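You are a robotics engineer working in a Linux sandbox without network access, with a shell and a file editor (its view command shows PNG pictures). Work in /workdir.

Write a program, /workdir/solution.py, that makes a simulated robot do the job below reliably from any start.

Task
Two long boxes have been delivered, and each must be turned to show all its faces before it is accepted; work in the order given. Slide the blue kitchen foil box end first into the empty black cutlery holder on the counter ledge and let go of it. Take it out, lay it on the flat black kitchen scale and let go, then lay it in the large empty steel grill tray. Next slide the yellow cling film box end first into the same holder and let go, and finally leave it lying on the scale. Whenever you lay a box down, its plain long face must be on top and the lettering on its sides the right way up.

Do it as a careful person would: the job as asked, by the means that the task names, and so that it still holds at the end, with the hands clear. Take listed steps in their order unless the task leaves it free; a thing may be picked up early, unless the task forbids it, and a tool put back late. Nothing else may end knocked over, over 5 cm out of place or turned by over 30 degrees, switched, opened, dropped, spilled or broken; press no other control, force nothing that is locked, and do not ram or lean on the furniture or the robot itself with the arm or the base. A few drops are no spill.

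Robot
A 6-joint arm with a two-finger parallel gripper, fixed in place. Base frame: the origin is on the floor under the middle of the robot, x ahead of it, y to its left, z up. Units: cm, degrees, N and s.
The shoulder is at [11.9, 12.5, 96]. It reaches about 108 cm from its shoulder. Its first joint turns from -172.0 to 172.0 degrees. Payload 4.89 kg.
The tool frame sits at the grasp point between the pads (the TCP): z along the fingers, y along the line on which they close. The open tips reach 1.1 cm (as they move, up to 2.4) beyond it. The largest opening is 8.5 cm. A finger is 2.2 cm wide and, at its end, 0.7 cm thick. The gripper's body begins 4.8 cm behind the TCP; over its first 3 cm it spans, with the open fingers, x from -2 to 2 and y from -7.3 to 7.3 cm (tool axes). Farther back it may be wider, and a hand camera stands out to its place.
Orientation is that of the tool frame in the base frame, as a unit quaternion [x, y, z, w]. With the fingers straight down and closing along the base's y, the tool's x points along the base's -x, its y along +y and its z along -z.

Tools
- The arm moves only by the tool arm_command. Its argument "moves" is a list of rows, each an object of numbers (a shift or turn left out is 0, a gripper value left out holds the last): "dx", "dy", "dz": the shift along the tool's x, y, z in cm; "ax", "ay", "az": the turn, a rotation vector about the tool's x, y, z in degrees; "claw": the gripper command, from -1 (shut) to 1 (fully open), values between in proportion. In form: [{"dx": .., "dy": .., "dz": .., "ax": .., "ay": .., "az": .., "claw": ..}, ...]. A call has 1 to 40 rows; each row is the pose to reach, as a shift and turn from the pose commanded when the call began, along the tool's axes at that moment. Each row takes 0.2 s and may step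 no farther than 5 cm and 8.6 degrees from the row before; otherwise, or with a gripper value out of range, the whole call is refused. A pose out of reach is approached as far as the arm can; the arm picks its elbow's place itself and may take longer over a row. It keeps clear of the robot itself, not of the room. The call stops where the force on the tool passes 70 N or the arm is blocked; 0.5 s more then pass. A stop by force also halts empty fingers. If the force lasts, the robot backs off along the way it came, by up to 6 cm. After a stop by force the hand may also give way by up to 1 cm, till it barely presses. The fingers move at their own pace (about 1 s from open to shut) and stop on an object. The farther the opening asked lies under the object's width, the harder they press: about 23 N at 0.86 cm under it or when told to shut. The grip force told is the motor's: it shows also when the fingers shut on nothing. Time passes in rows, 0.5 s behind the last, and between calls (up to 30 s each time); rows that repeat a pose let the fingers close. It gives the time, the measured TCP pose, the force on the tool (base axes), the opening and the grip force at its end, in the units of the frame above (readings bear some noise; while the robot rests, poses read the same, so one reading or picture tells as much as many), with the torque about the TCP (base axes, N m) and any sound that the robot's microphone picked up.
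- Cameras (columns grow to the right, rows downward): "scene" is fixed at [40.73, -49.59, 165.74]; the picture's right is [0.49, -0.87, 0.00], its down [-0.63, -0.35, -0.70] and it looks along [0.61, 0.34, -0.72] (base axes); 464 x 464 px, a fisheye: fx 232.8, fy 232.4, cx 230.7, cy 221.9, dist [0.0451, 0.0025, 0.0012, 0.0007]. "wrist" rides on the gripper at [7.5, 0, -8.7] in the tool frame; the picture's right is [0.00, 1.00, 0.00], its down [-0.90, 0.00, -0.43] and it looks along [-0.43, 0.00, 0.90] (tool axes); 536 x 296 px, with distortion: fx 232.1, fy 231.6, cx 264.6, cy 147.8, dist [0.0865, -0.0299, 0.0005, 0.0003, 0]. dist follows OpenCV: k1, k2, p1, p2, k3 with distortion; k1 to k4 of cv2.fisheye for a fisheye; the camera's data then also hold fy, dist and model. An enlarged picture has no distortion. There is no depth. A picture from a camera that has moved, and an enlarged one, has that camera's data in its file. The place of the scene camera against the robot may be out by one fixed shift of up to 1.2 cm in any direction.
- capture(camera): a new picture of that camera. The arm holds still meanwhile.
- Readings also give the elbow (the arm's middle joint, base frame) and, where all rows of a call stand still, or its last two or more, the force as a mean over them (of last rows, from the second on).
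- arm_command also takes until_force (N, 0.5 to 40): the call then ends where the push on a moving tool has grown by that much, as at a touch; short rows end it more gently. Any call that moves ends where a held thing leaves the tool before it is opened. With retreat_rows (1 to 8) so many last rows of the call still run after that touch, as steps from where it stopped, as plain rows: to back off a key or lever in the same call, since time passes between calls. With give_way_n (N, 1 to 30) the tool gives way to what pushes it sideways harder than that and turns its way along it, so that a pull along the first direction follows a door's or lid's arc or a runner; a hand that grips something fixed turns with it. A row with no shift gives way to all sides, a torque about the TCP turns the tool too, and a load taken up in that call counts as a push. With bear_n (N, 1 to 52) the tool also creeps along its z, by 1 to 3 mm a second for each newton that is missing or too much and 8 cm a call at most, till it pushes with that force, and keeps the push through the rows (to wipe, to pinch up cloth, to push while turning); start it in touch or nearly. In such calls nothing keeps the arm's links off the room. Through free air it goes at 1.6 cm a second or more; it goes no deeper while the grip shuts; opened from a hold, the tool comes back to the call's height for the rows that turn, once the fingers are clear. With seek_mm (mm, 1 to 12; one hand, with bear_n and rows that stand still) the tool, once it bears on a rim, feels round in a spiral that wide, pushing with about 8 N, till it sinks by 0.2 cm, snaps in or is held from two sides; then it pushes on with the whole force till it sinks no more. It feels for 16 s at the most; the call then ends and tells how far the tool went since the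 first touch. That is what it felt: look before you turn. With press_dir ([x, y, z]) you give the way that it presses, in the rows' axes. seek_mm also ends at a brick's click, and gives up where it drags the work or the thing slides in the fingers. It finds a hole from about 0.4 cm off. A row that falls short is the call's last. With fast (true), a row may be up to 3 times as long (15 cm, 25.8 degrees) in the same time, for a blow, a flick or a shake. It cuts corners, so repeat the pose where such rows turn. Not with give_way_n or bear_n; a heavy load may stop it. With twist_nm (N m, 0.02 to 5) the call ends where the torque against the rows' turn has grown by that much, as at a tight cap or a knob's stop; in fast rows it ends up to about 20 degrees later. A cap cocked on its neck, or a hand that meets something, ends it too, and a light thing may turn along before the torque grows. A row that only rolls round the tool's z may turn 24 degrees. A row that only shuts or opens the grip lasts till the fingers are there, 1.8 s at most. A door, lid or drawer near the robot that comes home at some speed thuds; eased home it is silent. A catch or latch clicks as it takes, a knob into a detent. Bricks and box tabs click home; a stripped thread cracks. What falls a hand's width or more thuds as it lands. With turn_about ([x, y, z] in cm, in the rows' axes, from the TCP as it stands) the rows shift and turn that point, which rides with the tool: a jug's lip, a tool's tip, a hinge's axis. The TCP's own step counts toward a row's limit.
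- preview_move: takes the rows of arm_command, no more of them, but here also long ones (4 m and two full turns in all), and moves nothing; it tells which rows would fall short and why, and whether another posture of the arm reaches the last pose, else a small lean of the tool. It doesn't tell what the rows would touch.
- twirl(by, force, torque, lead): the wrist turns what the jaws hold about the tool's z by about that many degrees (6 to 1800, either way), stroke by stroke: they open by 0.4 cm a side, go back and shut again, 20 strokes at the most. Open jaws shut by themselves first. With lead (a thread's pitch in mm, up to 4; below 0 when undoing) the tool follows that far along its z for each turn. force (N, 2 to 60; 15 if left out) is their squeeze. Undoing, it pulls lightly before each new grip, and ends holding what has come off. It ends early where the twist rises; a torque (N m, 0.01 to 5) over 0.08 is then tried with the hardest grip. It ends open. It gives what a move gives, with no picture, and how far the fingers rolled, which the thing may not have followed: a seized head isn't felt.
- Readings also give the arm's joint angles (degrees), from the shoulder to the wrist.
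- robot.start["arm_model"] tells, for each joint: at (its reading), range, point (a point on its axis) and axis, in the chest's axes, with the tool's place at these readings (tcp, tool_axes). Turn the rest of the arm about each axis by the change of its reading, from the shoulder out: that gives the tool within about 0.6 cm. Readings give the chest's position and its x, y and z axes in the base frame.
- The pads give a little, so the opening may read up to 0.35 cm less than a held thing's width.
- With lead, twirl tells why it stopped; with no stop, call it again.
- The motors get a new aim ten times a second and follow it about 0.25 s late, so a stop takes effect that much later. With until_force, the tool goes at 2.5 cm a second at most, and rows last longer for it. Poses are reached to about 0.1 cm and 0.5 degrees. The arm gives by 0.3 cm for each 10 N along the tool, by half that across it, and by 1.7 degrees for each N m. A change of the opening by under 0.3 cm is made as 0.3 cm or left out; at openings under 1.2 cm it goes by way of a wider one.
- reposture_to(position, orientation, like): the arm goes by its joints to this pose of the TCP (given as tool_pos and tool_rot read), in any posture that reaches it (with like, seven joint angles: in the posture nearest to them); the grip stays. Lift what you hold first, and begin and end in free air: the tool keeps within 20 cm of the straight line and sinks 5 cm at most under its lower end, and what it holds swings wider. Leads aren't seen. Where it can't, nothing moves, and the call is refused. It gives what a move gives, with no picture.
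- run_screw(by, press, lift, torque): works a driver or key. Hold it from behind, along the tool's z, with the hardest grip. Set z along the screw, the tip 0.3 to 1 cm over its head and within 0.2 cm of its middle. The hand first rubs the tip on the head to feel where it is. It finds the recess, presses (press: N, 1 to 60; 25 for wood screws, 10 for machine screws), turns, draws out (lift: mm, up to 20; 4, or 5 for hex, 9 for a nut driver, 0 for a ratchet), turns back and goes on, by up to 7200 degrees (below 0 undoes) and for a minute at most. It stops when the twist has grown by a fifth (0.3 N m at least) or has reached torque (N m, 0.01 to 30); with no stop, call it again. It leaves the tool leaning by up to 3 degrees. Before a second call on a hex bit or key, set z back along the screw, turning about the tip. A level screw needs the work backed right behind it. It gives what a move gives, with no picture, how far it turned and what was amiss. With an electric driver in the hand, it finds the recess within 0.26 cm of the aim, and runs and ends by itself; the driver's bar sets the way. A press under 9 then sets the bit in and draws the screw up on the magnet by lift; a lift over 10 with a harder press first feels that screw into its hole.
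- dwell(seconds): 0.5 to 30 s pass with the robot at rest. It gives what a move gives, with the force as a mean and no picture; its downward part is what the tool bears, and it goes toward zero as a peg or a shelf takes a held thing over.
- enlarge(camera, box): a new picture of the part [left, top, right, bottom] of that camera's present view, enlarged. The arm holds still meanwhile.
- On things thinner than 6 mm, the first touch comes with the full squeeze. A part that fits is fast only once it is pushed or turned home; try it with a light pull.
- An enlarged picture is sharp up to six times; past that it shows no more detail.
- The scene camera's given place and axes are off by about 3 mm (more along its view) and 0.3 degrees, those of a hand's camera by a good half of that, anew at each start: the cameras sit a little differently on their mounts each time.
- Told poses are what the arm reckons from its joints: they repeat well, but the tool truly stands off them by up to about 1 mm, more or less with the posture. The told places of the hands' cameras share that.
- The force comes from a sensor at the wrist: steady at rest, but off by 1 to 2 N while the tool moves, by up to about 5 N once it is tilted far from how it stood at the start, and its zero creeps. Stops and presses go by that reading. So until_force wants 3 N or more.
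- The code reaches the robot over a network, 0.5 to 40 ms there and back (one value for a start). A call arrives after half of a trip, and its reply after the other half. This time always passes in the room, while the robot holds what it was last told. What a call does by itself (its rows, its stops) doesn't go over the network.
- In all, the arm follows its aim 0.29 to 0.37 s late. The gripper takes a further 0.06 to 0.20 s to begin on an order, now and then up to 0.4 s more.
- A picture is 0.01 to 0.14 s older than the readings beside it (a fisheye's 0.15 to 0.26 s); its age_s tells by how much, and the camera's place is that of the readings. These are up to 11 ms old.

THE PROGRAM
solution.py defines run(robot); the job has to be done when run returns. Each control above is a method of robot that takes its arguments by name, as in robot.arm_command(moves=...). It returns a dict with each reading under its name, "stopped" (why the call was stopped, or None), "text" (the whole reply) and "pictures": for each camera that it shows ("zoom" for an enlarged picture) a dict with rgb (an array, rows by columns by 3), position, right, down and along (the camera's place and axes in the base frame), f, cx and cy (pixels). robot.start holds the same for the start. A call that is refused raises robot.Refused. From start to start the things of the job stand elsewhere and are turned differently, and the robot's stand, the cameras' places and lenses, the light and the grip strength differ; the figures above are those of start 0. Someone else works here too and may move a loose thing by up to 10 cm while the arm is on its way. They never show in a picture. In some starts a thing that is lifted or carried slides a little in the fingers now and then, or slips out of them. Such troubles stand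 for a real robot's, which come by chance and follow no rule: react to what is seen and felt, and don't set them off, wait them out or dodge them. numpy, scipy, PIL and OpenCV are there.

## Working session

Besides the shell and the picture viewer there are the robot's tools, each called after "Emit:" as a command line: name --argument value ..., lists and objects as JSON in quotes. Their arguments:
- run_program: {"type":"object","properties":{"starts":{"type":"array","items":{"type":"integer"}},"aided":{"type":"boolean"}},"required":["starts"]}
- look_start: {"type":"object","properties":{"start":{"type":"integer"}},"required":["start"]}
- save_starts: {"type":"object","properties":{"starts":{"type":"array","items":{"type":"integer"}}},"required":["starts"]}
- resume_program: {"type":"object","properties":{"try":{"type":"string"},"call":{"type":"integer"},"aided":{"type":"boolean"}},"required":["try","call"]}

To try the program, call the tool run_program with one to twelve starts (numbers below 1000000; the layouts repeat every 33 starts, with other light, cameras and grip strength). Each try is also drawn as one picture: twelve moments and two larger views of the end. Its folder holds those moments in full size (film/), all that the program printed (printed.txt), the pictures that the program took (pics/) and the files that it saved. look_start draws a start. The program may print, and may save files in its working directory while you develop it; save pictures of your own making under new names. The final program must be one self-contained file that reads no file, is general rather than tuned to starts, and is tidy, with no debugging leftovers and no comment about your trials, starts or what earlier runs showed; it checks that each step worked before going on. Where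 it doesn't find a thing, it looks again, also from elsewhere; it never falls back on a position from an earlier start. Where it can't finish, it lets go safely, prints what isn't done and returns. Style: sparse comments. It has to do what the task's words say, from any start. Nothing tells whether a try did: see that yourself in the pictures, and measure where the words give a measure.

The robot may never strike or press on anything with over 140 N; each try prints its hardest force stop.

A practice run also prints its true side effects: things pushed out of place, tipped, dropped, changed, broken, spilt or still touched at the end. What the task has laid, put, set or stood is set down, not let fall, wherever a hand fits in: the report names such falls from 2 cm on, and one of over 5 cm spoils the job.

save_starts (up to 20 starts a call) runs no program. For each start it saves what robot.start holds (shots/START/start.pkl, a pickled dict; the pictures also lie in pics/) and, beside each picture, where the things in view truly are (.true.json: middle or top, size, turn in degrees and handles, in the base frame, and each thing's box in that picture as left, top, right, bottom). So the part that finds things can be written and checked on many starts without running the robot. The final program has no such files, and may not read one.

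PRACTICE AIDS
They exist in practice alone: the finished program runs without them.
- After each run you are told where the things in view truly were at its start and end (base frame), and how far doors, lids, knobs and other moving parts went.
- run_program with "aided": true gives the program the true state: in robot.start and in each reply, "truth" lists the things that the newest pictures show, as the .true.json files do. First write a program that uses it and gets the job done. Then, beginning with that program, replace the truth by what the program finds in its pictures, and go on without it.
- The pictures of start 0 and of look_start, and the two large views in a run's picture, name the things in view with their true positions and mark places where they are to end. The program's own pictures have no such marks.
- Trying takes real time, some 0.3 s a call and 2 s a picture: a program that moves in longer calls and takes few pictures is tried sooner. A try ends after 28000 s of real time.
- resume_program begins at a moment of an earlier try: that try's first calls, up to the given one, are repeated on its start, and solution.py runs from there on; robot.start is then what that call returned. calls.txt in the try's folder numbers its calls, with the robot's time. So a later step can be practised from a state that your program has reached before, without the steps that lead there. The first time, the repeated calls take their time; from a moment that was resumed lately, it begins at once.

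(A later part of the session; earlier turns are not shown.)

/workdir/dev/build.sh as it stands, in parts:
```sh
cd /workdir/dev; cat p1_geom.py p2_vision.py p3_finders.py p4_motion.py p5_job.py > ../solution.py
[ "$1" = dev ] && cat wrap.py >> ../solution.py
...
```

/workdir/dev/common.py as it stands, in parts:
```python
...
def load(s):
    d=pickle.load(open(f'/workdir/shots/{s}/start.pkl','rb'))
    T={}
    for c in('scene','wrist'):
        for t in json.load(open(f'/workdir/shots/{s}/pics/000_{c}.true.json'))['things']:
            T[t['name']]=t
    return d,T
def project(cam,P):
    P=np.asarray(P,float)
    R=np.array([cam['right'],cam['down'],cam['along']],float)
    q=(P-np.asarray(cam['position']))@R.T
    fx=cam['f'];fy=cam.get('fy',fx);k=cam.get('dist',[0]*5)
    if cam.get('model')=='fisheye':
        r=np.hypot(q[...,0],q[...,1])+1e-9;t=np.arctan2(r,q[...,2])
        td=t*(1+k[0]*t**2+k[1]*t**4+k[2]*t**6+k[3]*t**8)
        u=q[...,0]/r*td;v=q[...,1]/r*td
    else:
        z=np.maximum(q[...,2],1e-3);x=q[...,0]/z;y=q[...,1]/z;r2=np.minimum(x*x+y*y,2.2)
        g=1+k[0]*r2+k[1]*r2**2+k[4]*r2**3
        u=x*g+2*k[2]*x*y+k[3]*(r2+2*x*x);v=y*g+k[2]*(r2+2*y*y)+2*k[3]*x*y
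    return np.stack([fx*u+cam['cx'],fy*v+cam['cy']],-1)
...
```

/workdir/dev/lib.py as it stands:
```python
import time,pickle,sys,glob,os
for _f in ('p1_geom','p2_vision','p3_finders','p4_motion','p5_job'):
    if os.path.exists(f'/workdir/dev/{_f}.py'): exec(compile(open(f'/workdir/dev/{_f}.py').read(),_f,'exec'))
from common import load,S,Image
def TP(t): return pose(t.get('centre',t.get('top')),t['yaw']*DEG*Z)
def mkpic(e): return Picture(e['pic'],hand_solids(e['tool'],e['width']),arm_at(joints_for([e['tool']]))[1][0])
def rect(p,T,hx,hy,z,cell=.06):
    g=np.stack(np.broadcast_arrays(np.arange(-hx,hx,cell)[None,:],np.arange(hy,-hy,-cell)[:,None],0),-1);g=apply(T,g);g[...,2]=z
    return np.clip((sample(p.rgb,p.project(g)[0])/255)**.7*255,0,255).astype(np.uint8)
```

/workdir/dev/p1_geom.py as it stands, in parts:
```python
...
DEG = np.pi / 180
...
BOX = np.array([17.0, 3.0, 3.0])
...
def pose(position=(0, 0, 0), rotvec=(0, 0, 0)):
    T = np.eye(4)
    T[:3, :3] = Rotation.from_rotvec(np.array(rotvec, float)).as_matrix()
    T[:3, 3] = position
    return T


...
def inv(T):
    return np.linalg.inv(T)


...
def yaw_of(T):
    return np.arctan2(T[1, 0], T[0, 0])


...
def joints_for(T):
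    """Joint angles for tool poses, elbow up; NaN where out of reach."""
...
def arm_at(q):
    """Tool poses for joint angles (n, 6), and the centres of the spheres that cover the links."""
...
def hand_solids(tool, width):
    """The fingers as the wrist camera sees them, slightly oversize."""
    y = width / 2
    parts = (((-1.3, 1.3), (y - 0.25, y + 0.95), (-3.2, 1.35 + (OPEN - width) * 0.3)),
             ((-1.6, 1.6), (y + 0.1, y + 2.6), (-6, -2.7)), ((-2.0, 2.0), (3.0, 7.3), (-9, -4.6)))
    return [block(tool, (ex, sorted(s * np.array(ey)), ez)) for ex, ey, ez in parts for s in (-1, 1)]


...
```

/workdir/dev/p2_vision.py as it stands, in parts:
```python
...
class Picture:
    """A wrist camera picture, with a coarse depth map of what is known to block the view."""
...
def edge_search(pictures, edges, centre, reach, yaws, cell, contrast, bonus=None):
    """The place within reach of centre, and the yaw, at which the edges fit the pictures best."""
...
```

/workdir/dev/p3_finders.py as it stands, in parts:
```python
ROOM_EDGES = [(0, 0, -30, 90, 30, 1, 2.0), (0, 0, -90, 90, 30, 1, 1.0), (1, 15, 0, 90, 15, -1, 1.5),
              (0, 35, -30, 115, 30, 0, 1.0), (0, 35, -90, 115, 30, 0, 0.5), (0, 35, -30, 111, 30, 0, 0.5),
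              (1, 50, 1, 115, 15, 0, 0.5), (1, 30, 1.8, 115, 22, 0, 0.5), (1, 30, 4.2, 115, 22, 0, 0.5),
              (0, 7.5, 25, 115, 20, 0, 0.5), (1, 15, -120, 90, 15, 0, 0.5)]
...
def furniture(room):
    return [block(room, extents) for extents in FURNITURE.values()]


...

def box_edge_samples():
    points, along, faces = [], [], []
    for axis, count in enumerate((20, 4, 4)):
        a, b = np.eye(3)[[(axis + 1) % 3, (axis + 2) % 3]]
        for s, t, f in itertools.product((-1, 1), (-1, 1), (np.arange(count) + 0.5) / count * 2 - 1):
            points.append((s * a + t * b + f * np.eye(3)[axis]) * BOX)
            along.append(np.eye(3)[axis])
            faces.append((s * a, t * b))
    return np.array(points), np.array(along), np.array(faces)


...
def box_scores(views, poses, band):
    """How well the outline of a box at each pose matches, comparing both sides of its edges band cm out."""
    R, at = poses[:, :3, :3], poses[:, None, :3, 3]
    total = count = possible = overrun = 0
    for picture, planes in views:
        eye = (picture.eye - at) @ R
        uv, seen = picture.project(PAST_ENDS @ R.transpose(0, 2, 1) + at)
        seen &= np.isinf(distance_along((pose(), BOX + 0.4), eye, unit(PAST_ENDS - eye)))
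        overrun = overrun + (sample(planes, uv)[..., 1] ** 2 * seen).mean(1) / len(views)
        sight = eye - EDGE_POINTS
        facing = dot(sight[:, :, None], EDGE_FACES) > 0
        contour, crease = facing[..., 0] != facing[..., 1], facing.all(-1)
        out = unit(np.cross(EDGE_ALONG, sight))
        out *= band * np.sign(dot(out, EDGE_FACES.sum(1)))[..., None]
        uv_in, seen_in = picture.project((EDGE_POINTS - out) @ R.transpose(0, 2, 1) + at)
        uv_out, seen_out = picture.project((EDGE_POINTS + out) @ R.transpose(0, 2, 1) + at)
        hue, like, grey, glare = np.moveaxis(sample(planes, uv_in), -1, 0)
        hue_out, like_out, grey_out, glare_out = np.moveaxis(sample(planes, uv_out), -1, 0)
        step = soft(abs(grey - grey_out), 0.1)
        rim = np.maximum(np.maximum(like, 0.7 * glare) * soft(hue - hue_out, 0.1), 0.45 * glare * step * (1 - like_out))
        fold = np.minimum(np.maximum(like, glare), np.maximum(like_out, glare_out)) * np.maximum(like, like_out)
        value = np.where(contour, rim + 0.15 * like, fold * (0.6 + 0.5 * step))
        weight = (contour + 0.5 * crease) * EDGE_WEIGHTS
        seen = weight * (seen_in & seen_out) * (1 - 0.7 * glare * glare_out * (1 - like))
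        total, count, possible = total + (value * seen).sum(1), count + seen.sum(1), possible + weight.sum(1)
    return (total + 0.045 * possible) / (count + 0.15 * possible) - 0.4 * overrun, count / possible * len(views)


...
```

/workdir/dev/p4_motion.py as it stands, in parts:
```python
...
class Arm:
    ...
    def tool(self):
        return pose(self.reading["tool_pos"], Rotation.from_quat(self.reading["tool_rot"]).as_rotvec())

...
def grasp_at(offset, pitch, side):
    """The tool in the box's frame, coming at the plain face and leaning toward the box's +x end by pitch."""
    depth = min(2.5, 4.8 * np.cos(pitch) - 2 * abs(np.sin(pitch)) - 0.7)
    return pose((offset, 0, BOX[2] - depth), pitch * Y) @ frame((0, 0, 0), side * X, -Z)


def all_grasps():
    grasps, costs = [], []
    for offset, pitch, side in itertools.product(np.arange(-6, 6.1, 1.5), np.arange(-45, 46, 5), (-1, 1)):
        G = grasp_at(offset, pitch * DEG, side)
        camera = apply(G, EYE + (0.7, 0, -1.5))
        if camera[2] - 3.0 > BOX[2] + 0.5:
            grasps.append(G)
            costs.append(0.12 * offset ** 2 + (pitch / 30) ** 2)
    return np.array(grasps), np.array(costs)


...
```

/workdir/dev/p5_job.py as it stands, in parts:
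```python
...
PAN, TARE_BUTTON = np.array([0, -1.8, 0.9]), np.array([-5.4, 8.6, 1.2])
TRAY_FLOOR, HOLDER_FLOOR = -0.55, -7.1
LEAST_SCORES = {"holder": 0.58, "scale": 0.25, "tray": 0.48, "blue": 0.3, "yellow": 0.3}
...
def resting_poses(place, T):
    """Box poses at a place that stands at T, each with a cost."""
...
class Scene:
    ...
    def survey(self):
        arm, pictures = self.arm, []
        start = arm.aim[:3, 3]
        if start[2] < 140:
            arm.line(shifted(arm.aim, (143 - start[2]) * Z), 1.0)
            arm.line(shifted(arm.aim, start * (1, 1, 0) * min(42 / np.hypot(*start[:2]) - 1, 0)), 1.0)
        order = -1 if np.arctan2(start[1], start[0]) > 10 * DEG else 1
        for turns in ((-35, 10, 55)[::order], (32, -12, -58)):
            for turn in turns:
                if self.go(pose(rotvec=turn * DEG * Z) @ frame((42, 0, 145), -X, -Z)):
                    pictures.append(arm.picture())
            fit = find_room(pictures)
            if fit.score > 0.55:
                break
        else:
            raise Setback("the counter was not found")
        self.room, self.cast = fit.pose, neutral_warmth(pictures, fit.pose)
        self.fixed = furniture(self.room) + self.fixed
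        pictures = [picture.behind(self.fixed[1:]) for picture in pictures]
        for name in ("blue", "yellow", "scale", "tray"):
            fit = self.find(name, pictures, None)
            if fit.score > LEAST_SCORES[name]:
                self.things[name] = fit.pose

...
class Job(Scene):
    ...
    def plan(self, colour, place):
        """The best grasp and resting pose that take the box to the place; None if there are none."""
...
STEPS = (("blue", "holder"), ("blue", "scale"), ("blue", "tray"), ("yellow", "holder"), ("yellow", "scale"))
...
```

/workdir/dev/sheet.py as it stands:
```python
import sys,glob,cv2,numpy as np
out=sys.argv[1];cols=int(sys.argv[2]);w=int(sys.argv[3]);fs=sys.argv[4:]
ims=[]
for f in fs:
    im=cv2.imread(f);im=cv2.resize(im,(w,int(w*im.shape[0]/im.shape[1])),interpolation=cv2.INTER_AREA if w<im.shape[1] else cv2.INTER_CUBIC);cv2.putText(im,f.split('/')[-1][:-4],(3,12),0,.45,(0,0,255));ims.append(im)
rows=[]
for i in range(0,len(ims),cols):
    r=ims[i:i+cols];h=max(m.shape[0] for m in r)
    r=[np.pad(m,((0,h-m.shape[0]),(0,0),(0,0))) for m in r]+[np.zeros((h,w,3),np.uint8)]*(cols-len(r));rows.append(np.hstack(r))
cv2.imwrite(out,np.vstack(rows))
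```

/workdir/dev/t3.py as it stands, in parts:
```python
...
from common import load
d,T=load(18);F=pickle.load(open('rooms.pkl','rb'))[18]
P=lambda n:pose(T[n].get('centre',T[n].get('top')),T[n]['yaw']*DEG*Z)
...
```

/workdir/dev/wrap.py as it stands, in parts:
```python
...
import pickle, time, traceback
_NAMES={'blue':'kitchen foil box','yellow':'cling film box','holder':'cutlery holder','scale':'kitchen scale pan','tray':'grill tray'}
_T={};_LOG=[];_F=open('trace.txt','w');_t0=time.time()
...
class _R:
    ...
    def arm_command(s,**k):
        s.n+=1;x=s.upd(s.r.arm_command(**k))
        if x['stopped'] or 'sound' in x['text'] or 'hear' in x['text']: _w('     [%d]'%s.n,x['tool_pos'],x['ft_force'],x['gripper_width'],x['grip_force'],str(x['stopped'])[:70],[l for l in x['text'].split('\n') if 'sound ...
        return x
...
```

```bash
cd /workdir; cat runs/011_start0/trace.txt | head -75 | cut -c1-170; echo; grep -n "" runs/011_start3/trace.txt | sed -n '/DONE blue tray/,$p' | head -30| cut -c1-200; wc -l solution.py
```

```text
   find blue [2, 4, 6] s0.72 v1.67 err -0.20 0.07 0.00 yaw -0.5 tilt 0/0.0
   find yellow [2, 4, 6] s0.76 v1.53 err 0.52 -0.32 0.00 yaw -0.1 tilt 0/0.0
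   find scale [2, 4, 6] s0.48 v1.00 err -0.16 -0.14 0.00 yaw 0.0 tilt None/0.0
   find tray [2, 4, 6] s0.58 v0.84 err 0.50 0.14 0.05 yaw 0.0 tilt 0/0.0
room [-34.5 -32.3] 44 cast 0.03
   find holder [8] s0.79 v1.00 err -0.23 -0.18 0.00 yaw -0.5 tilt 0/0.0
   find holder [8, 10] s0.82 v1.00 err -0.13 -0.18 0.00 yaw 0.0 tilt 0/0.0
  located holder err -0.13 -0.18 0.00 yaw 0.0 tilt 0/0.0
   find blue [12] s0.84 v0.92 err -0.23 0.13 0.00 yaw -0.3 tilt 0/0.0
   find blue [12, 14] s0.82 v1.94 err -0.23 0.14 0.00 yaw -0.1 tilt 0/0.0
  located blue err -0.23 0.14 0.00 yaw -0.1 tilt 0/0.0
   find holder [16] s0.67 v1.00 err -0.05 0.12 0.00 yaw 0.8 tilt 0/0.0
  located holder err -0.13 -0.18 0.00 yaw 0.0 tilt 0/0.0
 plan blue holder off 1.5 depth 2.50 pitch 10.0 side -1 t=81
   find blue [18] s0.82 v0.69 err -0.27 -0.14 0.00 yaw -0.3 tilt 0/0.0
  recheck err -0.23 -0.16 -0.06 yaw -0.3 tilt 0/0.0
  grip 5.01 5.89 20.4
  in hand [32] off 1.6 depth -1.83 pitch 10.6 side -1 err -0.23 -0.14 -0.78 yaw -0.1 tilt 1/0.5
   find holder [34] s0.75 v0.99 err -0.13 -0.28 0.00 yaw 1.0 tilt 0/0.0
  located holder err -0.13 -0.18 0.00 yaw 0.0 tilt 0/0.0
 plan blue holder off 1.6 depth -1.83 pitch 10.6 side -1 t=220
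  in hand [36] off 1.5 depth -2.26 pitch 9.6 side -1 err -0.06 -0.20 -0.71 yaw 22.9 tilt 90/88.9
     [40] [44.26, 62.28, 133.83] [2.6, 0.7, -0.7] 5.89 20.3 stopped in row 18: the force on the tool changed by as much as was ask []
  lower -0.03
  in hand [41] off 1.6 depth -2.19 pitch 11.2 side -1 err -0.04 -0.15 -0.64 yaw -15.5 tilt 91/88.2
   find blue [46] s0.83 v0.58 err -0.10 -0.27 -0.45 yaw -12.6 tilt 90/88.7
   find blue [46, 48] s0.79 v1.14 err -0.10 -0.17 -0.03 yaw -1.3 tilt 90/89.1
  located blue err -0.10 -0.17 -0.03 yaw -1.3 tilt 90/89.1
DONE blue holder [48]
   find scale [50] s0.61 v1.00 err -0.16 -0.15 0.00 yaw -0.5 tilt None/0.0
   find scale [50, 52] s0.48 v1.00 err -0.16 -0.15 0.00 yaw -0.5 tilt None/0.0
  located scale err -0.16 -0.15 0.00 yaw -0.5 tilt None/0.0
 plan blue scale off 1.5 depth 2.50 pitch 5.0 side -1 t=363
   find blue [54] s0.79 v0.54 err -0.16 -0.19 -0.36 yaw -25.0 tilt 90/90.0
  recheck err -0.10 -0.21 -0.24 yaw 8.4 tilt 90/89.4
  grip 4.90 5.95 22.6
  in hand [64] off 1.6 depth 2.00 pitch 7.2 side -1 err -0.14 -0.09 -0.55 yaw 1.9 tilt 91/88.3
   find scale [66] s0.52 v0.60 err -0.00 0.20 0.00 yaw 0.3 tilt None/0.0
  located scale err -0.16 -0.15 0.00 yaw -0.5 tilt None/0.0
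 plan blue scale off 1.6 depth 2.00 pitch 7.2 side -1 t=484
  in hand [68] off 1.6 depth 2.00 pitch 7.2 side -1 err -0.12 -0.12 -0.62 yaw 0.4 tilt 1/-0.1
     [71] [59.48, 22.13, 95.2] [-0.5, -0.4, -2.7] 5.89 22.1 stopped in row 20: the force on the tool changed by as much as was ask []
  lower -0.60
  in hand [72] off 1.6 depth 2.00 pitch 7.2 side -1 err -0.15 -0.10 -0.61 yaw 0.4 tilt 0/0.3
   find blue [77] s0.85 v1.00 err -0.06 0.07 0.00 yaw 0.3 tilt 0/0.0
   find blue [77, 79] s0.77 v1.93 err -0.02 -0.02 0.00 yaw 0.0 tilt 0/0.0
  located blue err -0.02 -0.02 0.00 yaw 0.0 tilt 0/0.0
DONE blue scale [79]
   find tray [81] s0.75 v0.81 err -0.40 0.13 0.05 yaw -0.5 tilt 0/0.0
   find tray [81, 83] s0.79 v1.00 err -0.40 0.03 0.05 yaw 0.0 tilt 0/0.0
  located tray err -0.40 0.03 0.05 yaw 0.0 tilt 0/0.0
 plan blue tray off 0.0 depth 2.50 pitch -0.0 side -1 t=634
   find blue [85] s0.86 v0.69 err -0.18 -0.16 0.00 yaw 0.4 tilt 0/0.0
  recheck err -0.02 -0.16 -0.05 yaw 0.4 tilt 0/0.0
  grip 4.90 5.89 21.5
  in hand [91] off -0.1 depth 1.96 pitch 0.0 side -1 err 0.01 -0.08 -0.52 yaw 0.4 tilt 0/-0.0
   find tray [93] s0.52 v0.54 err -0.11 0.23 0.05 yaw -1.0 tilt 0/0.0
  located tray err -0.40 0.03 0.05 yaw 0.0 tilt 0/0.0
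 plan blue tray off -0.1 depth 1.96 pitch 0.0 side -1 t=701
  in hand [95] off -0.1 depth 1.96 pitch 0.0 side -1 err 0.03 -0.08 -0.54 yaw -0.2 tilt 1/0.2
     [98] [81.63, -6.23, 93.91] [-0.2, -0.1, -2.9] 5.89 21.8 stopped in row 21: the force on the tool changed by as much as was ask []
  lower -0.83
  in hand [99] off -0.1 depth 1.96 pitch 0.0 side -1 err 0.00 -0.11 -0.53 yaw 0.4 tilt 0/0.0
   find blue [104] s0.50 v0.89 err -0.10 -0.04 0.30 yaw 0.2 tilt 0/0.0
   find blue [104, 106] s0.59 v1.85 err -0.11 -0.33 0.30 yaw 0.8 tilt 0/0.0
  located blue err -0.11 -0.33 0.30 yaw 0.8 tilt 0/0.0
DONE blue tray [106]
   find yellow [108] s0.84 v0.91 err 0.29 -0.07 0.00 yaw -0.6 tilt 0/0.0
   find yellow [108, 110] s0.72 v1.91 err 0.31 -0.06 0.00 yaw -0.2 tilt 0/0.0
  located yellow err 0.31 -0.06 0.00 yaw -0.2 tilt 0/0.0
   find holder [112] s0.66 v1.00 err -0.15 0.22 0.00 yaw 0.8 tilt 0/0.0
  located holder err -0.13 -0.18 0.00 yaw 0.0 tilt 0/0.0
 plan yellow holder None t=797
Traceback (most recent call last):
  File "solution.py", line 1147, in run

74:DONE blue tray [120]
75:   find yellow [122] s0.72 v0.91 err 0.09 0.27 0.00 yaw -0.7 tilt 0/0.0
76:   find yellow [122, 124] s0.70 v1.91 err 0.27 0.10 0.00 yaw 0.0 tilt 0/0.0
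77:  located yellow err 0.27 0.10 0.00 yaw 0.0 tilt 0/0.0
78:   find holder [126] s0.78 v1.00 err 0.15 0.07 0.00 yaw -1.8 tilt 0/0.0
79:  located holder err -0.05 -0.04 0.00 yaw -0.3 tilt 0/0.0
80: plan yellow holder off -4.5 depth 2.50 pitch -25.0 side 1 t=884
81:   find yellow [128] s0.70 v0.61 err 0.35 -0.13 0.00 yaw -0.4 tilt 0/0.0
82:  recheck err 0.27 -0.10 -0.30 yaw -0.1 tilt 0/0.0
83:  grip 4.98 6.41 18.3
84:  in hand [134] off -4.6 depth 1.46 pitch -24.8 side 1 err 0.18 -0.01 -0.55 yaw -0.2 tilt 0/-0.3
85:     [135] [55.29, 3.59, 137.4] [-0.3, -0.7, -2.0] 5.05 0.1 stopped in row 30: the held thing left the tool; the commanded pose is ['heard: thud']
86:  !! locate the arm was stopped on its way
87:   find yellow [140] s0.82 v0.78 err -0.77 -0.47 -1.70 yaw 0.9 tilt 89/0.0
88:   find yellow [140, 142] s0.74 v1.73 err -0.85 -0.27 -1.70 yaw 0.5 tilt 89/0.0
89:  located yellow err -0.85 -0.27 -1.70 yaw 0.5 tilt 89/0.0
90:   find holder [144] s0.81 v1.00 err 0.14 0.06 0.00 yaw -1.3 tilt 0/0.0
91:  located holder err -0.05 -0.04 0.00 yaw -0.3 tilt 0/0.0
92: plan yellow holder off 1.5 depth 2.50 pitch -0.0 side -1 t=1013
93:   find yellow [146] s0.87 v0.69 err -0.26 -0.08 -1.70 yaw -0.5 tilt 89/0.0
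94:  recheck err -0.85 -0.10 -1.39 yaw -0.5 tilt 89/0.0
95:  grip 4.98 6.67 17.2
96:  in hand [153] off 1.4 depth 2.17 pitch -5.9 side -1 err -0.82 -0.05 -0.49 yaw 0.5 tilt 91/-6.0
97:   find holder [155] s0.52 v0.69 err 3.86 0.04 0.00 yaw 5.5 tilt 0/0.0
98:   find holder [155, 157] s0.76 v0.88 err -0.27 0.16 0.00 yaw 1.0 tilt 0/0.0
99:  located holder err -0.27 0.16 0.00 yaw 1.0 tilt 0/0.0
100: plan yellow holder None t=1119
101:   find holder [159] s0.60 v0.53 err -0.27 0.05 0.00 yaw 0.0 tilt 0/0.0
102:  located holder err -0.27 0.16 0.00 yaw 1.0 tilt 0/0.0
103: plan yellow holder None t=1126
1149 solution.py
```

View /workdir/runs/011_start3/film.png

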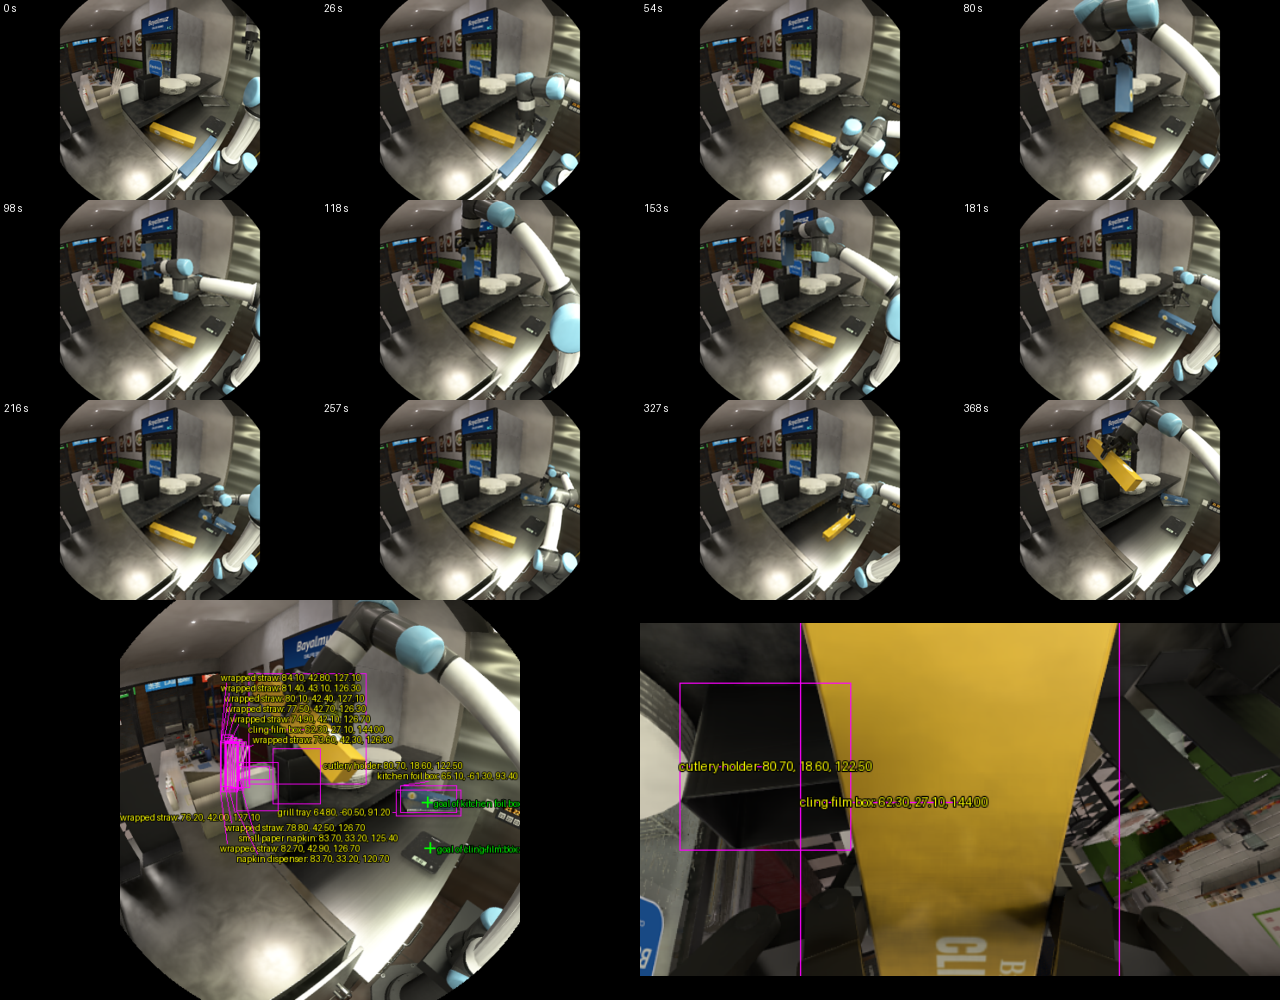

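```bash
cd /workdir; grep "grip\|plan" runs/011_start3/trace.txt | head -24 | cut -c1-100; sed -n 18,42p runs/011_start0/calls.txt | cut -c1-160; python3 dev/sheet.py dev/a.png 2 536 runs/011_start3/pics/{134,140,146,153}_wrist.png
```

```text
 plan blue holder off 1.5 depth 2.50 pitch 5.0 side -1 t=77
  grip 5.09 5.89 15.9
 plan blue holder off 1.5 depth 2.46 pitch 4.9 side -1 t=252
 plan blue scale off 1.5 depth 2.50 pitch 5.0 side -1 t=414
  grip 4.98 5.89 17.5
 plan blue scale off 1.5 depth 2.44 pitch 4.7 side -1 t=548
 plan blue tray off 1.5 depth 2.50 pitch 10.0 side 1 t=683
  grip 4.98 5.89 16.2
 plan blue tray off 1.6 depth 2.49 pitch 10.0 side 1 t=767
 plan yellow holder off -4.5 depth 2.50 pitch -25.0 side 1 t=884
  grip 4.98 6.41 18.3
 plan yellow holder off 1.5 depth 2.50 pitch -0.0 side -1 t=1013
  grip 4.98 6.67 17.2
 plan yellow holder None t=1119
 plan yellow holder None t=1126
 plan yellow holder None t=1134
 plan yellow holder None t=1143
 plan yellow holder None t=1151
 plan yellow holder None t=1159
 plan yellow holder None t=1169
 plan yellow holder None t=1176
 plan yellow holder None t=1183
18 40.1 s capture
19 43.1 s arm_command
20 48.0 s arm_command
21 50.3 s arm_command
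22 51.4 s arm_command
23 53.3 s arm_command
24 54.4 s arm_command
25 56.5 s arm_command
26 57.6 s arm_command
27 60.8 s arm_command
28 61.9 s arm_command
29 63.8 s arm_command
30 64.9 s arm_command
31 67.6 s arm_command
32 67.6 s capture
33 74.4 s arm_command
34 74.4 s capture
35 78.5 s arm_command
36 78.5 s capture
37 80.2 s arm_command
38 85.5 s arm_command
39 90.6 s arm_command
40 94.7 s arm_command
41 94.7 s capture
42 96.9 s arm_command[ WARN:0@0.019] global loadsave.cpp:275 findDecoder imread_('runs/011_start3/pics/140_wrist.png'): can't open/read file: check file path/integrity
Traceback (most recent call last):
  File "/workdir/dev/sheet.py", line 5, in <module>
    im=cv2.imread(f);im=cv2.resize(im,(w,int(w*im.shape[0]/im.shape[1])),interpolation=cv2.INTER_AREA if w<im.shape[1] else cv2.INTER_CUBIC);cv2.putText(im,f.split('/')[-1][:-4],(3,12),0,.45,(0,0,255));ims.append(im)
                                               ^^^^^^^^
AttributeError: 'NoneType' object has no attribute 'shape'
```

View /workdir/dev/a.png

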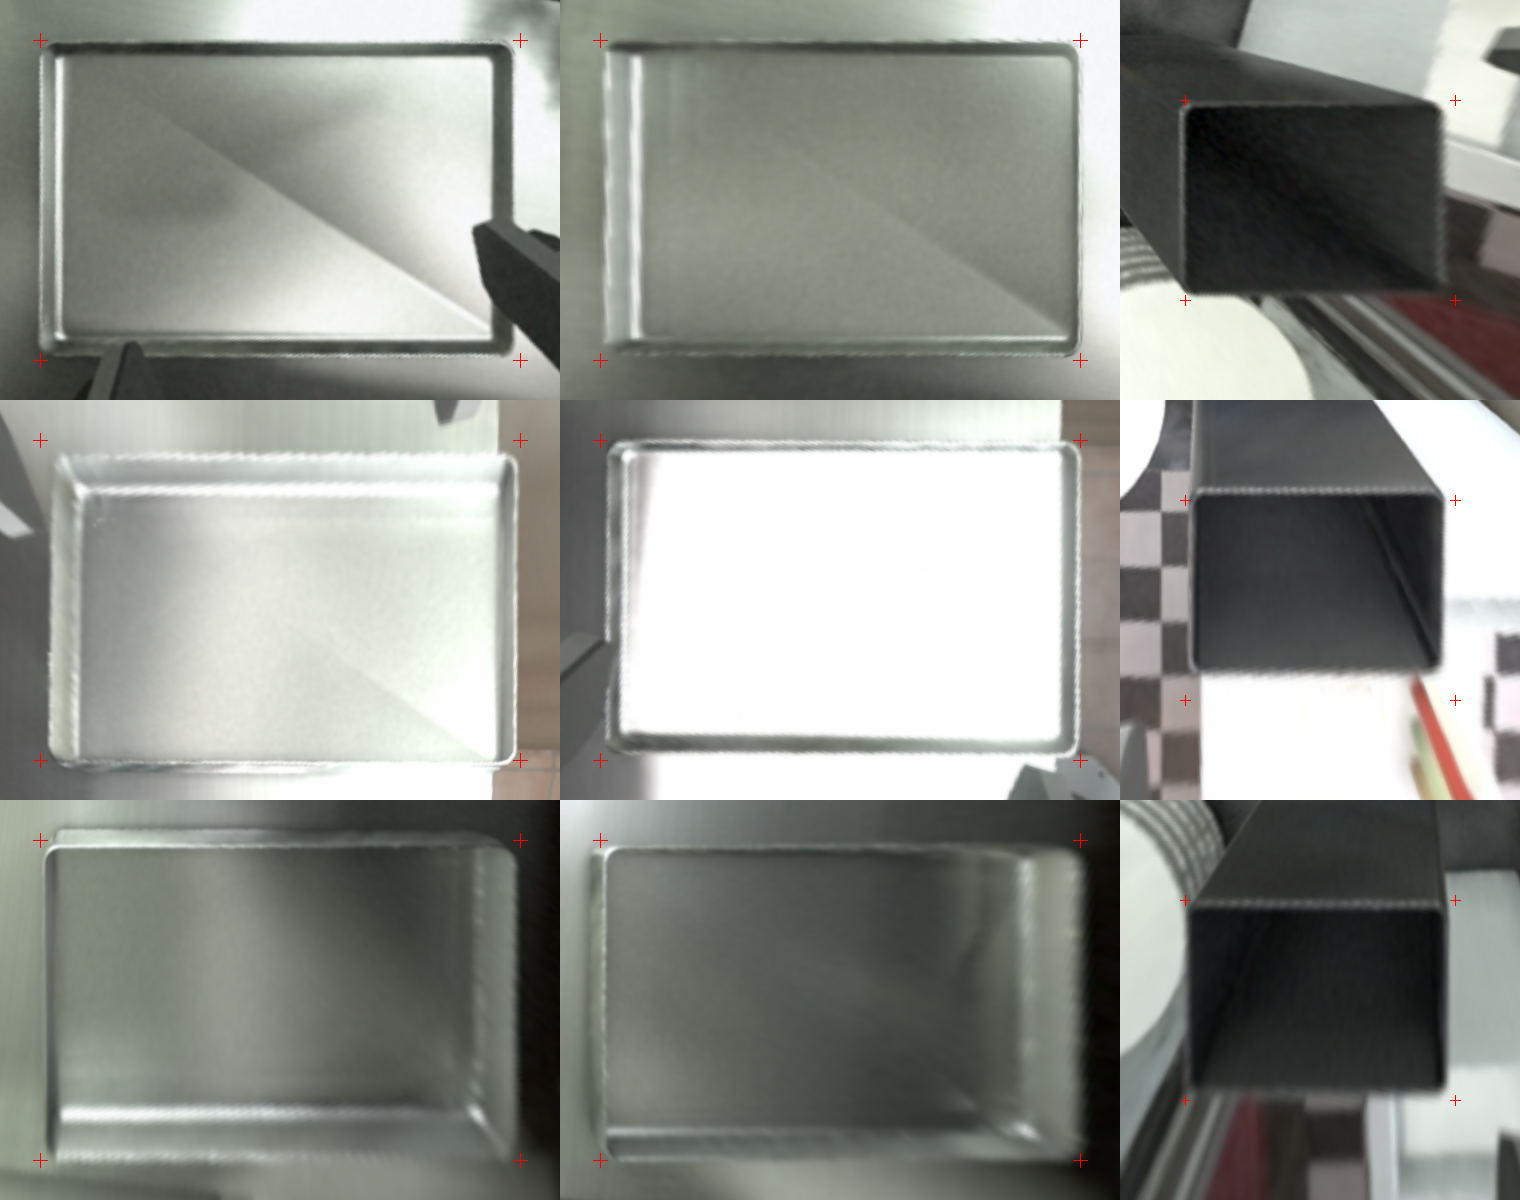

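```bash
cd /workdir; cat > dev/v.py <<'E'
import sys,pickle,cv2,numpy as np
run=sys.argv[1];L={e['n']:e for e in pickle.load(open(f'/workdir/runs/{run}/log.pkl','rb'))['log']}
ims=[]
for n in sys.argv[2:]:
    im=cv2.cvtColor(np.asarray(L[int(n)]['pic']['rgb'],np.uint8),cv2.COLOR_RGB2BGR);cv2.putText(im,n,(3,14),0,.5,(0,0,255));ims.append(im)
if len(ims)%2 and len(ims)>1: ims.append(ims[0]*0)
cv2.imwrite('/workdir/dev/a.png',np.vstack([np.hstack(ims[i:i+2]) for i in range(0,len(ims),2)]))
E
python3 dev/v.py 011_start3 128 134 140 142 146 153; ls runs/011_start3/pics | sed -n '60,70p'
```

```text
111_wrist.png
113_wrist.json
113_wrist.png
115_wrist.json
115_wrist.png
118_wrist.json
118_wrist.png
125_wrist.json
125_wrist.png
127_wrist.json
127_wrist.png
```

View /workdir/dev/a.png

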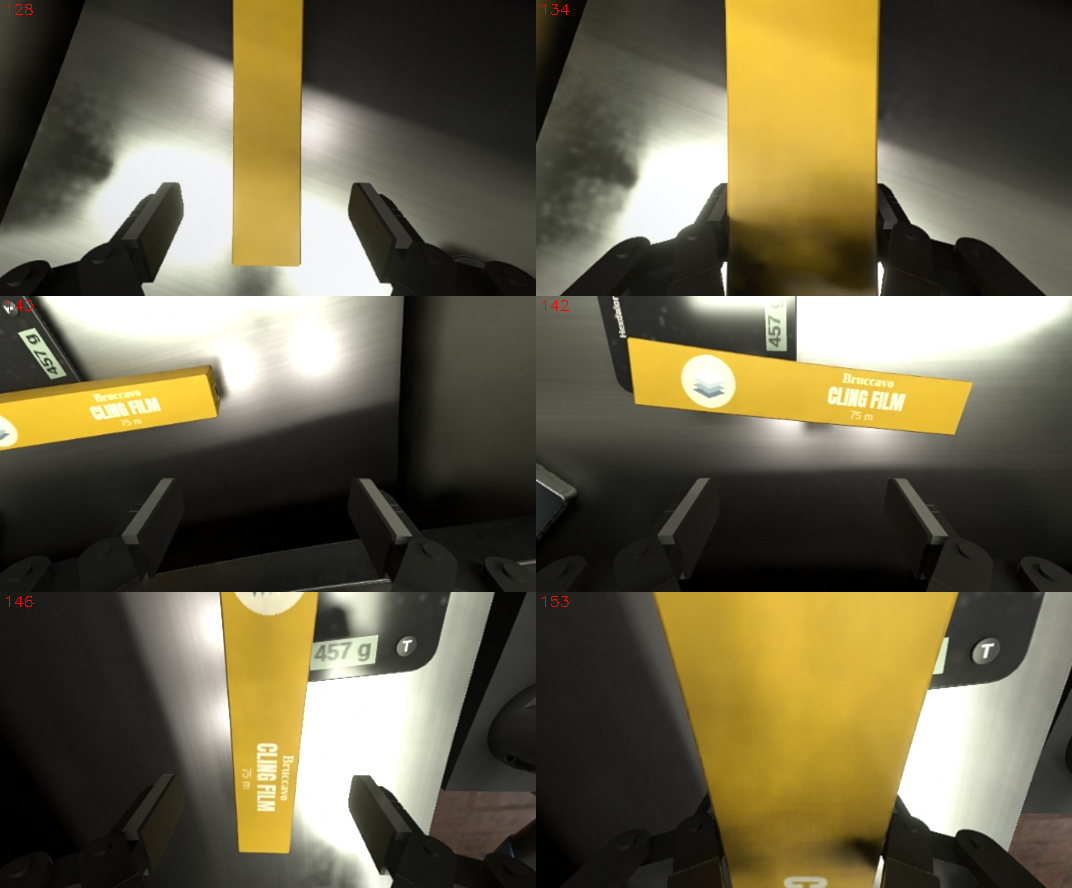

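```bash
cd /workdir/dev; cat > rooms2.py <<'E'
from lib import *
import common
class Fish:
    def __init__(s,d):
        s.d=d;rgb=cv2.GaussianBlur(np.asarray(d['rgb'],np.float32),(0,0),.6);s.grey=np.log(rgb.mean(2)+12)
    def project(s,P):
        uv=common.project(s.d,P).astype(np.float32);h,w=s.grey.shape
        front=(P-np.array(s.d['position']))@np.array(s.d['along'])>5
        return uv,front&(uv[...,0]>2)&(uv[...,1]>2)&(uv[...,0]<w-2)&(uv[...,1]<h-2)&(np.hypot(uv[...,0]-w/2,uv[...,1]-h/2)<w*.6)
old=pickle.load(open('rooms.pkl','rb'));R={}
for s in S:
    d,T=load(s);tool=pose(d['tool_pos'],Rotation.from_quat(d['tool_rot']).as_rotvec())
    ps=[Fish(d['pictures']['scene']),Picture(d['pictures']['wrist'],hand_solids(tool,8.5),arm_at(joints_for([tool]))[1][0])]
    y=(T['kitchen scale pan']['yaw']+90)%180-90 if 'kitchen scale pan' in T else yaw_of(old[s])/DEG
    f=edge_search(ps,ROOM_EDGES,old[s][:2,3],16,np.array([y-.5,y,y+.5])*DEG,.5,.1);R[s]=f.pose
    L=lambda n:(lambda M:'%4.0f %4.0f %4.0f'%(M[0,3],M[1,3],(yaw_of(M)/DEG+90)%180-90))(inv(f.pose)@TP(T[n])) if n in T else '      -       '
    print('%2d'%s,inv(f.pose)[:2,3].round(0),round(f.score,2),'| Y',L('cling film box'),'| H',L('cutlery holder'),'| T',L('grill tray'))
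pickle.dump(R,open('rooms2.pkl','wb'))
E
python3 rooms2.py; grep room ../runs/011_start3/trace.txt
```

```text
 0 [-35. -30.] 0.5 | Y   36  -10  -32 | H   45  -14   16 | T   20  -91  -78
 1 [-32. -28.] 0.64 | Y   33  -18  -76 | H   45  -13   42 | T   19  -98   76
 2 [-34. -36.] 0.53 | Y   26  -23    4 | H   45  -15   84 | T   28  -86   16
 3 [-27. -31.] 0.65 | Y   31  -22   20 | H   55  -21  -90 | T   32  -98   46
 5 [-32. -33.] 0.59 | Y   28  -35  -36 | H   45  -13    8 | T   22  -93   85
 6 [-35. -30.] 0.57 | Y   32  -28  -20 | H   46  -15  -22 | T   23  -82  -12
 7 [-31. -32.] 0.63 | Y   26  -27  -40 | H   55  -20  -90 | T   26  -90   68
 8 [-34. -36.] 0.63 | Y   22  -22   88 | H   46  -13  -66 | T   19  -98  -22
 9 [-35. -36.] 0.6 | Y   34  -15  -59 | H   45  -14   86 | T   17 -107    4
10 [-29. -27.] 0.49 | Y   32  -23   -2 | H   56  -21   90 | T   17  -92    0
11 [-28. -33.] 0.57 | Y   28  -18  -83 | H   43   -9  -85 | T   28 -101  -14
12 [-28. -33.] 0.66 | Y   36  -12  -16 | H   43  -12  -90 | T   31  -86   24
13 [-32. -30.] 0.59 | Y   31  -28  -58 | H   45  -15  -26 | T   15 -105   14
14 [-32. -46.] 0.63 | Y   32  -17  -75 | H   41  -13  -17 | T   29  -98  -56
15 [-27. -32.] 0.61 | Y   27  -30   56 | H   55  -21   90 | T   26 -105    0
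16 [-31. -25.] 0.65 | Y   33  -23   32 | H   55  -21  -90 | T   36  -98  -59
17 [-29. -21.] 0.39 | Y   27   -1   44 | H   54   -9  -90 | T   34  -87   74
18 [-27. -34.] 0.6 | Y   26  -25   52 | H   43  -16   38 | T   29  -96    6
19 [-32. -32.] 0.45 | Y   32  -25  -32 | H   49  -14   76 | T   32  -95   68
20 [-34. -31.] 0.59 | Y   40  -22  -76 | H   45  -12  -31 | T   34 -102  -24
21 [-32. -28.] 0.61 | Y   32  -22  -74 | H   45  -15   76 | T   13  -88  -71
22 [-30. -34.] 0.62 | Y   33  -27   57 | H   47  -14   86 | T   20  -99   20
23 [-35. -18.] 0.52 | Y   39  -10   16 | H   42   12   -4 | T   17  -77  -56
24 [-39. -31.] 0.54 | Y   24  -20    0 | H   43  -15   -8 | T   17  -90   34
25 [-26. -31.] 0.63 | Y   36  -20  -70 | H   56  -21  -90 | T   25  -94  -32
26 [-28. -28.] 0.61 | Y   28  -18  -19 | H   43  -13  -31 | T   24 -103    8
27 [-39. -29.] 0.56 | Y   41  -21   69 | H   45  -15   87 | T   28 -100    6
28 [-25. -33.] 0.63 | Y   34  -31   -2 | H   43  -12   72 | T   34  -99   89
29 [-33. -45.] 0.59 | Y   30  -33  -46 | H   43  -14  -78 | T   31 -100   40
30 [-29. -32.] 0.57 | Y   31  -21   -6 | H   42  -16   -4 | T   28  -87   18
31 [-26.   0.] 0.52 | Y   30   12  -90 | H   56   12   90 | T   20  -59   60
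32 [-31. -24.] 0.61 | Y   25  -27  -82 | H   46  -11   72 | T   22  -95   30
room [-26.7 -30.7] 6 cast 0.11
```

```bash
cd /workdir/dev; python3 - <<'E'
import re
s=open('p4_motion.py').read()
s=s.replace("depth = min(2.5, 4.8 * np.cos(pitch) - 2 * abs(np.sin(pitch)) - 0.7)","depth = min(2.4, 2.7 * np.cos(pitch) - 1.1 * abs(np.sin(pitch)))")
s=s.replace("np.arange(-6, 6.1, 1.5)","np.arange(-3, 3.1, 1.0)").replace("0.12 * offset ** 2","0.3 * offset ** 2")
open('p4_motion.py','w').write(s)
s=open('p3_finders.py').read()
s=s.replace("points.append((s * a + t * b + f * np.eye(3)[axis]) * BOX)","points.append((s * a + t * b + f * np.eye(3)[axis]) * (BOX - BEVEL))").replace("def box_edge_samples():","BEVEL = 0.15\n\n\ndef box_edge_samples():")
s=s.replace("/ (count + 0.15 * possible) - 0.4","/ (count + 0.15 * possible) - 0.4").replace("total = count = possible = overrun = 0","total = count = overrun = 0\n    possible = 1e-6")
open('p3_finders.py','w').write(s)
s=open('p5_job.py').read()
s=s.replace("TRAY_FLOOR, HOLDER_FLOOR = -0.55, -7.1","TRAY_FLOOR, HOLDER_FLOOR = -0.85, -7.1")
open('p5_job.py','w').write(s)
import pickle,numpy as np
R=pickle.load(open('rooms2.pkl','rb'))
for k,d in((23,25),(31,33),(17,12)): R[k][:3,3]+=R[k][:3,1]*d
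pickle.dump(R,open('rooms2.pkl','wb'))
E
cat >> lib.py <<'E'
class FakeRobot:
    def __init__(s,d): s.start=d
def fake(s):
    d,T=load(s);j=Job(FakeRobot(d));j.room=pickle.load(open('/workdir/dev/rooms2.pkl','rb'))[s];j.fixed=furniture(j.room)+j.fixed
    j.things={'blue':TP(T['kitchen foil box']),'yellow':TP(T['cling film box']),'holder':TP(T['cutlery holder']),'scale':TP(T['kitchen scale pan'])@pose((0,-1.8,-.9),np.pi*Z),'tray':TP(T['grill tray'])}
    return j
def gs(G): return '%2.0f %3.0f %2d'%(G[0,3],np.arcsin(-G[0,2])/DEG,np.sign(G[0,0]))
E
cat > t9.py <<'E'
from lib import *
for s in S:
    try: j=fake(s)
    except KeyError as e: print(s,'missing',e);continue
    out=[];t=time.time()
    for c,p in STEPS:
        r=j.plan(c,p)
        if r is None:
            out.append('--NONE---')
            if p=='holder':
                j.things[c]=j.room@pose((15,-25,93),np.pi/2*Z);r=j.plan(c,p)
                if r is None: out[-1]='**NONE***';break
            else: j.things[c]=resting_poses(p,j.things[p])[0][0];continue
        else: out.append(gs(r[0])+(' %3.0f'%((yaw_of(inv(j.things[p])@r[1])/DEG+90)%180-90) if p!='holder' else ''))
        j.things[c]=r[1]
    print('%2d'%s,' | '.join(out),round(time.time()-t,1))
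E
python3 t9.py
```

```text
 0  1  10 -1 |  1  10 -1   0 |  0  -5 -1  27 | --NONE--- |  1  10 -1   0 0.6
 1  1  10 -1 |  1  10 -1   0 |  0   5  1 -27 | --NONE--- | -1 -10  1   0 0.9
 2  3  10 -1 |  1   5 -1   0 |  0  -5 -1 -27 |  1  -0 -1 |  1   5 -1   0 0.6
 3  1   5 -1 |  1   5 -1   0 |  1  15  1 -27 |  1  40 -1 |  1   5 -1   0 0.6
 5  3  25 -1 |  1  10 -1   0 |  0   5  1 -27 | -1 -30  1 | -1 -10  1   0 0.5
 6  1  10 -1 |  1  15 -1   0 |  0  -0 -1 -27 | -1 -25 -1 | -1 -15  1   0 0.6
 7 -1  -5  1 | -1  -5  1   0 |  0  -0  1 -27 |  1  20 -1 |  1   5 -1   0 0.6
 8  1   5 -1 |  1   5 -1   0 |  0  -5 -1 -27 | -1  -5  1 | -1  -5  1   0 0.7
 9  1   5 -1 |  1   5 -1   0 |  0 -10 -1 -27 | --NONE--- |  1   5 -1   0 0.6
10  1   5 -1 |  1   5 -1   0 |  0  -0  1 -27 |  3  35 -1 |  1   5 -1   0 0.5
11  1   5 -1 |  1   5 -1   0 |  0 -10 -1  27 |  1  15 -1 |  1   5 -1   0 0.6
12 -1  -5  1 | -1  -5  1   0 |  1  15  1 -27 | --NONE--- |  1   5 -1   0 0.8
13  1  15  1 |  1  15 -1   0 |  0  -5 -1 -27 |  1  25  1 |  1  15 -1   0 0.6
14 -1 -15  1 | -1 -15 -1   0 | -1  -5 -1  27 | --NONE--- |  1  15  1   0 0.7
15 -1  -5  1 | -1  -5  1   0 |  0  -5 -1 -27 | -1 -20  1 | -1  -5  1   0 0.5
16  1   5 -1 |  1   5 -1   0 | -2 -25 -1  27 | --NONE--- | -1  -5  1   0 0.5
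17 -1 -10  1 | -1  -5  1   0 | --NONE--- | -1 -25  1 | -1  -5  1   0 0.4
18  1  10  1 |  1  10  1   0 |  0  10  1 -27 |  1  20 -1 |  1  10  1   0 0.7
19  1   5 -1 |  1   5 -1   0 | --NONE--- | -1 -25 -1 | -1  -5  1   0 0.5
20  1  15 -1 |  1  15 -1   0 |  1  25  1  27 | --NONE--- |  1  15 -1   0 0.7
21  1   5 -1 |  1   5 -1   0 |  0  -0  1  27 | --NONE--- |  1   5 -1   0 0.7
22 -1  -5  1 | -1  -5  1   0 |  0  -5 -1  27 | --NONE--- |  1   5 -1   0 0.7
23 -1 -10  1 | -1 -20 -1   0 |  0  -0 -1  27 | --NONE--- |  1  20 -1   0 0.4
24 --NONE--- | -1 -10  1   0 |  0  -5 -1  27 | -2  -5  1 | -1 -10  1   0 0.5
25 -1  -5  1 | -1  -0  1   0 |  0  -0  1  27 | --NONE--- |  1  -0 -1   0 0.5
26  1  15  1 |  1  15  1   0 |  0  10  1 -27 |  1  15  1 |  1  15  1   0 0.4
27 -1  -5  1 | -1  -5  1   0 |  0  20  1 -27 | --NONE--- |  1   5 -1   0 0.4
28  1  15 -1 |  1  20 -1  15 | --NONE--- |  1  25  1 |  1  20 -1  15 0.5
29  1   5 -1 |  1   5 -1   0 | -1 -20 -1 -27 | -2 -30  1 | -1  -5  1   0 0.5
30  2  10 -1 |  1  10 -1   0 |  0  -5 -1 -27 | --NONE--- |  1  10 -1   0 0.6
31 -1  -5  1 | -1 -15  1   0 |  0 -20  1 -27 | --NONE--- |  1  15 -1   0 0.5
32  1   5 -1 |  1   5 -1   0 |  0  10 -1  27 |  1  15 -1 |  1   5 -1   0 0.5
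```

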